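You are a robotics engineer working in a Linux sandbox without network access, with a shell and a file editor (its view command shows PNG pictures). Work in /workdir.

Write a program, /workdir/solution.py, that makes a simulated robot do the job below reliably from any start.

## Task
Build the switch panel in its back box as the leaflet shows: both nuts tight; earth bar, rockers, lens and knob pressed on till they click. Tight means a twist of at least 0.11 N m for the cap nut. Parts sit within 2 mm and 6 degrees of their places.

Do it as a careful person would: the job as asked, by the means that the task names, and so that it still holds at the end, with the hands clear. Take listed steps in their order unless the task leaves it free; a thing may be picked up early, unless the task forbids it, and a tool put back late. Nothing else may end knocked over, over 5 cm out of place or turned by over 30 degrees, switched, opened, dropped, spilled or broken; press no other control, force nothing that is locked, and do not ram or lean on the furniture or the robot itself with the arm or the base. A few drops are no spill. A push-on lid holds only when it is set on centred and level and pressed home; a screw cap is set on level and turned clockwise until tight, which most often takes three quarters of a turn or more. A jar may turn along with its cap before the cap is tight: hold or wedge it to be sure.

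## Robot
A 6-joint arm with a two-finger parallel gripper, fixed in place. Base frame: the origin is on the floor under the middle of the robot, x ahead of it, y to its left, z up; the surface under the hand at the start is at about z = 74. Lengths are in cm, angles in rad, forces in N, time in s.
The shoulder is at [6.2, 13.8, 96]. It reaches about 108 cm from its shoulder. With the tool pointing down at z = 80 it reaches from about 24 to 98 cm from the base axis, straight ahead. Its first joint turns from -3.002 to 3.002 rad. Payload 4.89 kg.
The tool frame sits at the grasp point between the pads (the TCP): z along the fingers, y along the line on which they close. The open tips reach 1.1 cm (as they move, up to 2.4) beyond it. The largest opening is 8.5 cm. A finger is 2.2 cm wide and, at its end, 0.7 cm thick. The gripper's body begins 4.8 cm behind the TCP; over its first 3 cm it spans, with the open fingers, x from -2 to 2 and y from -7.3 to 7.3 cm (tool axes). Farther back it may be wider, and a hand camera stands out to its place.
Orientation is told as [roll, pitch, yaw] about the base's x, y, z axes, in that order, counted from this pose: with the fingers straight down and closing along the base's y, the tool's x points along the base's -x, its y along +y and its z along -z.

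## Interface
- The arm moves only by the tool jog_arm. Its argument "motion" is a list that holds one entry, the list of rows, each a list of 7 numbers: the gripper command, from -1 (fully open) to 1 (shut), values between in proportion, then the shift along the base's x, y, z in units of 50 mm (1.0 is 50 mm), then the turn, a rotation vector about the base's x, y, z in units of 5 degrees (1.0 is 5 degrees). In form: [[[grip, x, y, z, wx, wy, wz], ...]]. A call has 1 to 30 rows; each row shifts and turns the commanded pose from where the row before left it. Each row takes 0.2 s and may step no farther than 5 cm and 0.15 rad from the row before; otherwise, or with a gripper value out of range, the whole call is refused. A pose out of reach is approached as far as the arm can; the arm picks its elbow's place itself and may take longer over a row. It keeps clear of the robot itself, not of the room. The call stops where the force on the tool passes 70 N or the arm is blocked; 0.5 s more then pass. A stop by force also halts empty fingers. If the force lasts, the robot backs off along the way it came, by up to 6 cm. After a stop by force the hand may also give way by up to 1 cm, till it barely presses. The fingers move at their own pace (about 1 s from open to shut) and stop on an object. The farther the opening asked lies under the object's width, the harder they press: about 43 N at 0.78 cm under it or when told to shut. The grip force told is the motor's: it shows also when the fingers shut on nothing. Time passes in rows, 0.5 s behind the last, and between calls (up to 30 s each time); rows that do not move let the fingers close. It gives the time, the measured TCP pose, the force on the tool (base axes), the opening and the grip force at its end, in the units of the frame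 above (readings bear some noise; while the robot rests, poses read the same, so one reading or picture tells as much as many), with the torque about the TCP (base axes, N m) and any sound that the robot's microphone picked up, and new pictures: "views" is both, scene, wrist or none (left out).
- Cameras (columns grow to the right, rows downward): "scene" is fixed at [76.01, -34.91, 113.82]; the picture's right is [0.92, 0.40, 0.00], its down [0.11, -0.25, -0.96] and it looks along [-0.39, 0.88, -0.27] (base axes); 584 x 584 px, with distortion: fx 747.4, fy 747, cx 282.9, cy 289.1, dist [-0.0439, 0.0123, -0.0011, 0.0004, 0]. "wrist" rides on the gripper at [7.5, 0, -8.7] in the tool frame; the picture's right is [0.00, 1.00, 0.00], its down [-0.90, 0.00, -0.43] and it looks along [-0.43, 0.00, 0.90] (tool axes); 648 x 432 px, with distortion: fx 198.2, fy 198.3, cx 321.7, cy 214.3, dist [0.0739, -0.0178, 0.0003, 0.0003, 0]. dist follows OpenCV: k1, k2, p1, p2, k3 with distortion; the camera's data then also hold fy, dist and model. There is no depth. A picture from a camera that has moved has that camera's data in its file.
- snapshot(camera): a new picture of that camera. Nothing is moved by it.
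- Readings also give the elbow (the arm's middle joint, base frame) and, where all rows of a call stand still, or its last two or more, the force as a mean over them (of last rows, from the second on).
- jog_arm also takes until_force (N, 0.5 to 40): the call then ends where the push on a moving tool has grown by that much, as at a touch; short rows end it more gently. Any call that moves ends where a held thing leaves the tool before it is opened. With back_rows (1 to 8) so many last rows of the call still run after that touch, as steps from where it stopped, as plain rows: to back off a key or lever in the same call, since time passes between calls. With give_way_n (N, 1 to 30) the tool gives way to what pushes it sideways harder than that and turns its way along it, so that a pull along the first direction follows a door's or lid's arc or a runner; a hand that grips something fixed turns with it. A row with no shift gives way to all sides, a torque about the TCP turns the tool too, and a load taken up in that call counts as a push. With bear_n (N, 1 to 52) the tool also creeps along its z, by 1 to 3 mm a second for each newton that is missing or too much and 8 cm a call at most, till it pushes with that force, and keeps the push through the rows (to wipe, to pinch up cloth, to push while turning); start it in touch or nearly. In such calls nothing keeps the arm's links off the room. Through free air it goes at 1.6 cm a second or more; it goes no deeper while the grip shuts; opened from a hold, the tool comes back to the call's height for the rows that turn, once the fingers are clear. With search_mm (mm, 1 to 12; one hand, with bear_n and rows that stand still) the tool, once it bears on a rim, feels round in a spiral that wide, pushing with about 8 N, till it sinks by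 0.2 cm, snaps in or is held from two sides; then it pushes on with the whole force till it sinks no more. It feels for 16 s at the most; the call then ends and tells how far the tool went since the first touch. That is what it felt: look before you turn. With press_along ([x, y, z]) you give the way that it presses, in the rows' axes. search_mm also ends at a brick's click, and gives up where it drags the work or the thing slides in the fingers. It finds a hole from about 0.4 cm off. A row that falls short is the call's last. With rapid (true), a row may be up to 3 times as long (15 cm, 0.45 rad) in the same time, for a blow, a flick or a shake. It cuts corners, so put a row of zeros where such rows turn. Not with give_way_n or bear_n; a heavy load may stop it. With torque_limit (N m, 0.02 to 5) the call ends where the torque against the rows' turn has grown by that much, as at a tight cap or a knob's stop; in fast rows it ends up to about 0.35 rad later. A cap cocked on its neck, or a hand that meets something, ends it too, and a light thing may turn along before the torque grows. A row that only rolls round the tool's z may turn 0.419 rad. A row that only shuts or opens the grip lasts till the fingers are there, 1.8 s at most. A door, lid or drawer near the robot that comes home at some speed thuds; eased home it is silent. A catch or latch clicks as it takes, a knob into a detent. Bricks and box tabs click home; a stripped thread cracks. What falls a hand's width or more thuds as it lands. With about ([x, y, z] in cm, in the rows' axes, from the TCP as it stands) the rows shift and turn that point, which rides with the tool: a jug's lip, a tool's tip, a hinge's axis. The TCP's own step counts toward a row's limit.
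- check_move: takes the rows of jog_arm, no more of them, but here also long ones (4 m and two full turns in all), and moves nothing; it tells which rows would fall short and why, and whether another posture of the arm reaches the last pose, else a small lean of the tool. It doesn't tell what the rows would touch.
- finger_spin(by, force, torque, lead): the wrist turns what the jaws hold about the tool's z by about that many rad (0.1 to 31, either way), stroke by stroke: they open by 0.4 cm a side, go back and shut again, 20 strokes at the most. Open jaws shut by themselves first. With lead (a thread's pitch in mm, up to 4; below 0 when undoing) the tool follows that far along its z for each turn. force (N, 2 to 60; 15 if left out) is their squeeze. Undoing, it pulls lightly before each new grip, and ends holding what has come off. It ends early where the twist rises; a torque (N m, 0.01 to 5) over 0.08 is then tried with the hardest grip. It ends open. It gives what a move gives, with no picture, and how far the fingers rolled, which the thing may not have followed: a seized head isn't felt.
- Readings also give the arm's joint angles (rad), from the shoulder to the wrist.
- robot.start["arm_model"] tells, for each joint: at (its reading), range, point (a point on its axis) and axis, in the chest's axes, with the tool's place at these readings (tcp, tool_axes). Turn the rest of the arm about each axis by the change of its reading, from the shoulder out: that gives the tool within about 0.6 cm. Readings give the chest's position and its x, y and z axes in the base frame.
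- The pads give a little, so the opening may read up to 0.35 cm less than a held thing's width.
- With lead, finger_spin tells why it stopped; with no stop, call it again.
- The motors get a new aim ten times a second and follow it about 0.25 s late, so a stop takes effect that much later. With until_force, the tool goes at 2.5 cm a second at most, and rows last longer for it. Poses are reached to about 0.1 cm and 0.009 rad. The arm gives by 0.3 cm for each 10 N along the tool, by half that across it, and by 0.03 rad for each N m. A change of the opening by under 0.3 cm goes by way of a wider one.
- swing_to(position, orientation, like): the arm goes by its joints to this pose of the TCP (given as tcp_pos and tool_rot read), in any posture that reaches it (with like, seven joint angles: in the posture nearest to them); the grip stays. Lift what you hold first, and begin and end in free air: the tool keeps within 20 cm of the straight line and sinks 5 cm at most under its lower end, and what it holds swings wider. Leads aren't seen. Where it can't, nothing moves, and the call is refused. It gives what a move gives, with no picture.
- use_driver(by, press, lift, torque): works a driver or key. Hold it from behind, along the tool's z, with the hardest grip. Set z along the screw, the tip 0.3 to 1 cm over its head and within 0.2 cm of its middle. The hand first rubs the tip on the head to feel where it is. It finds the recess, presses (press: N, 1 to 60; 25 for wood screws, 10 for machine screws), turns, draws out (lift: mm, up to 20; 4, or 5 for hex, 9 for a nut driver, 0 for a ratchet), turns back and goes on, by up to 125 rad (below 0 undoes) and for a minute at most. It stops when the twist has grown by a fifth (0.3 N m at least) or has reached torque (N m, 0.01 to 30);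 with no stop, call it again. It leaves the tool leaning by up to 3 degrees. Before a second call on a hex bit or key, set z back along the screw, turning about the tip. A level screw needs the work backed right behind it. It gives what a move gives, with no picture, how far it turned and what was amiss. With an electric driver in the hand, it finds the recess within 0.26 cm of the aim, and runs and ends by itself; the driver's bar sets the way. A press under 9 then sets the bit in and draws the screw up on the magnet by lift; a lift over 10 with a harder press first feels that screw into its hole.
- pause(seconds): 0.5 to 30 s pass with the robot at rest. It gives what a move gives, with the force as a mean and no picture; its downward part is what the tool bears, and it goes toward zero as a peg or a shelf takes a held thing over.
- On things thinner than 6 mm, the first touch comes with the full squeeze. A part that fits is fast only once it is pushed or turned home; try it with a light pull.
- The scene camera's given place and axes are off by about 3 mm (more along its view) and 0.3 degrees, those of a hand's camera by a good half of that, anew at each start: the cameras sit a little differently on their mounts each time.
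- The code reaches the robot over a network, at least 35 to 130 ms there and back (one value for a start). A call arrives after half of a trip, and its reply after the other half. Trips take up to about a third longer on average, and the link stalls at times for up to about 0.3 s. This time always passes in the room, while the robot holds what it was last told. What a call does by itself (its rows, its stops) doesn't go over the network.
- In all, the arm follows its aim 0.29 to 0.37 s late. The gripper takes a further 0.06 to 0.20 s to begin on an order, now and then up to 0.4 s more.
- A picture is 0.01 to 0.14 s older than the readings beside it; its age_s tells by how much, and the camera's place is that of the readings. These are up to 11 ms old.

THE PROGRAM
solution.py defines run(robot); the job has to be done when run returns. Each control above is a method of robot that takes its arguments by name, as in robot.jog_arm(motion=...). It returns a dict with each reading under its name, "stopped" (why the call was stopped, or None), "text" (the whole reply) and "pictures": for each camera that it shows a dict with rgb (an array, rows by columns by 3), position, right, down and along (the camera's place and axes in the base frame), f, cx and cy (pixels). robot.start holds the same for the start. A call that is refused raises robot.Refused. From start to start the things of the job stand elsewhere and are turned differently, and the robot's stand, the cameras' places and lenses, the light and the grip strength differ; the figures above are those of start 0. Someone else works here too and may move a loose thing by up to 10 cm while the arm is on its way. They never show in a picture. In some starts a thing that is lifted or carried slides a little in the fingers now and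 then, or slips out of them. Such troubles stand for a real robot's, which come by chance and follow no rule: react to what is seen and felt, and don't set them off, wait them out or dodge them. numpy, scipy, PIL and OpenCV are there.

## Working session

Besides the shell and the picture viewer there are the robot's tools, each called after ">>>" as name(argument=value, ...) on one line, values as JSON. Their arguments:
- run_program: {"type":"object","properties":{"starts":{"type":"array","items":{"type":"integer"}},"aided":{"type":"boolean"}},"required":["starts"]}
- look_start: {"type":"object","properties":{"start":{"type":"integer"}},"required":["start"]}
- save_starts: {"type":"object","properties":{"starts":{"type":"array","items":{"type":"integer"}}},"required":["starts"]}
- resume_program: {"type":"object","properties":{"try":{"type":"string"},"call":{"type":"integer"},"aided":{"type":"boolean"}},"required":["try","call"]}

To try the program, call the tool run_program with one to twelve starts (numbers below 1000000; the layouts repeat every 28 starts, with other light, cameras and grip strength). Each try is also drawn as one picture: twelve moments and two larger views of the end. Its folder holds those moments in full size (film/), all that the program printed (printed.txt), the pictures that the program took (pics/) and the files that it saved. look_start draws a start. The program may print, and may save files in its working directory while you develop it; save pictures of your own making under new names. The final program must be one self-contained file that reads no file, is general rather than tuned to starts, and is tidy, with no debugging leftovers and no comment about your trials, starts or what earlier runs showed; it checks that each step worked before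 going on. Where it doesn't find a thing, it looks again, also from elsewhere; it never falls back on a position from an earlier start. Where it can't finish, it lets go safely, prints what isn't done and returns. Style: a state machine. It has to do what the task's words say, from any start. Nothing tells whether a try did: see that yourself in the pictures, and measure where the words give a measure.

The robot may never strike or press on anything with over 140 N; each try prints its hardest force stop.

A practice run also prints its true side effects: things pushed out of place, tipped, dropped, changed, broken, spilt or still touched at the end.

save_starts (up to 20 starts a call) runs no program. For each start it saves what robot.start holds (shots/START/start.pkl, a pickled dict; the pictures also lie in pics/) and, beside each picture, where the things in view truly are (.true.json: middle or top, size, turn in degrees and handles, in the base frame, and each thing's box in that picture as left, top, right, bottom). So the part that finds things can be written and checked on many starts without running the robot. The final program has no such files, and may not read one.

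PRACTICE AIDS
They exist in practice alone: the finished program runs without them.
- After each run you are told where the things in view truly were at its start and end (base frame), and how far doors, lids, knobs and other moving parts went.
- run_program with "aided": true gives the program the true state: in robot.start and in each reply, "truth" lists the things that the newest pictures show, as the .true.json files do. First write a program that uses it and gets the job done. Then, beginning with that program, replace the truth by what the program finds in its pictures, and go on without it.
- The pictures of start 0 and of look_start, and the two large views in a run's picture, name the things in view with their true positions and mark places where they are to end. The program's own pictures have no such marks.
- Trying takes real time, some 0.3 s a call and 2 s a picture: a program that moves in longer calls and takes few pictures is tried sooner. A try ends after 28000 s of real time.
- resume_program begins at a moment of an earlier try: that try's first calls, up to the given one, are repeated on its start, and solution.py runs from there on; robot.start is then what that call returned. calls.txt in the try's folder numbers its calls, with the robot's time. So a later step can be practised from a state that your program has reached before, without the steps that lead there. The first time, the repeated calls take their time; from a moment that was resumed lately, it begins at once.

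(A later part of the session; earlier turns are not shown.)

View /workdir/runs/026_start228/film.png

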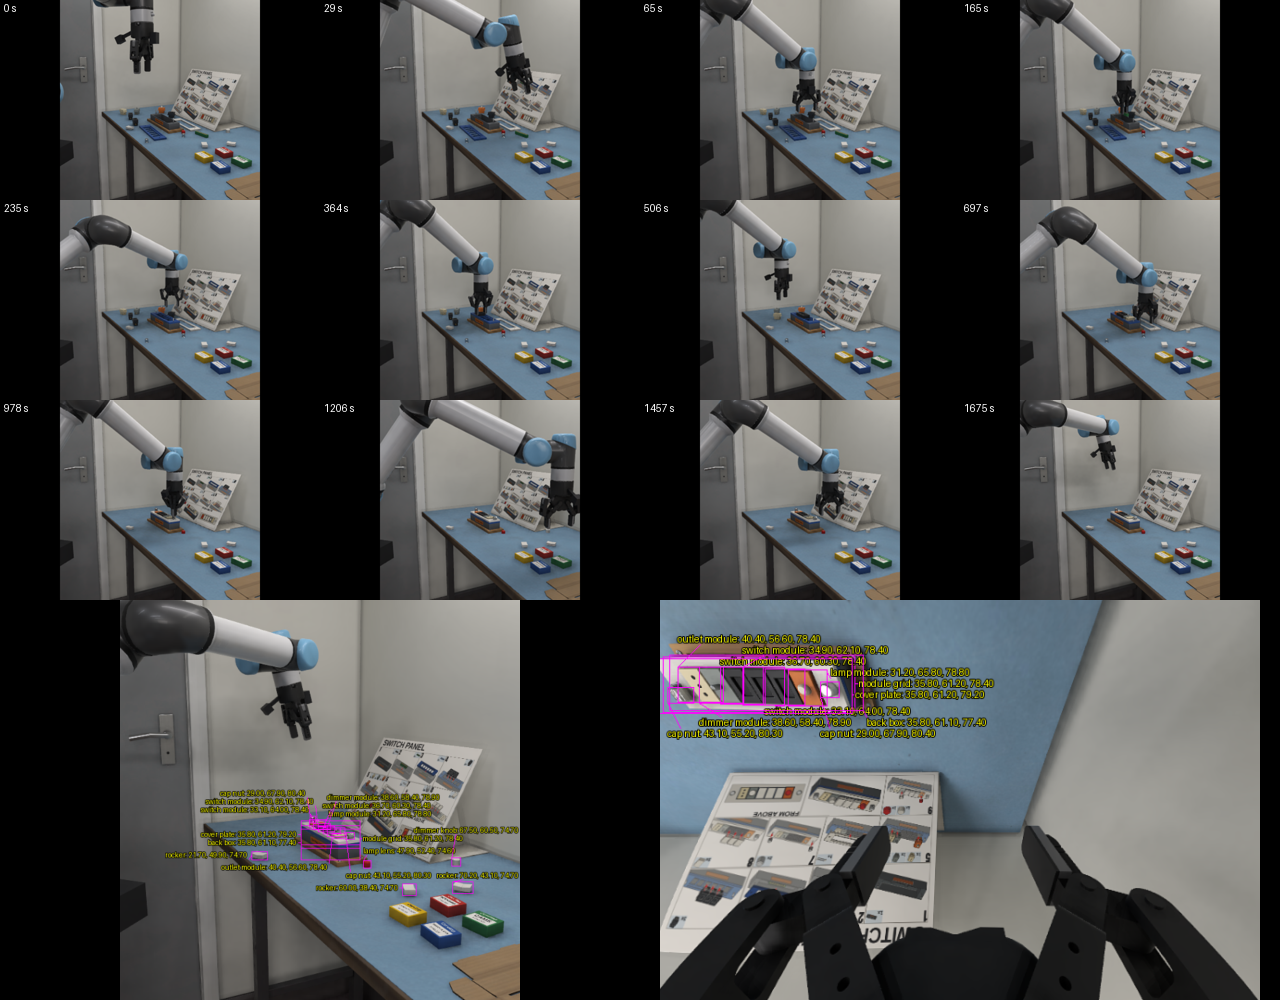

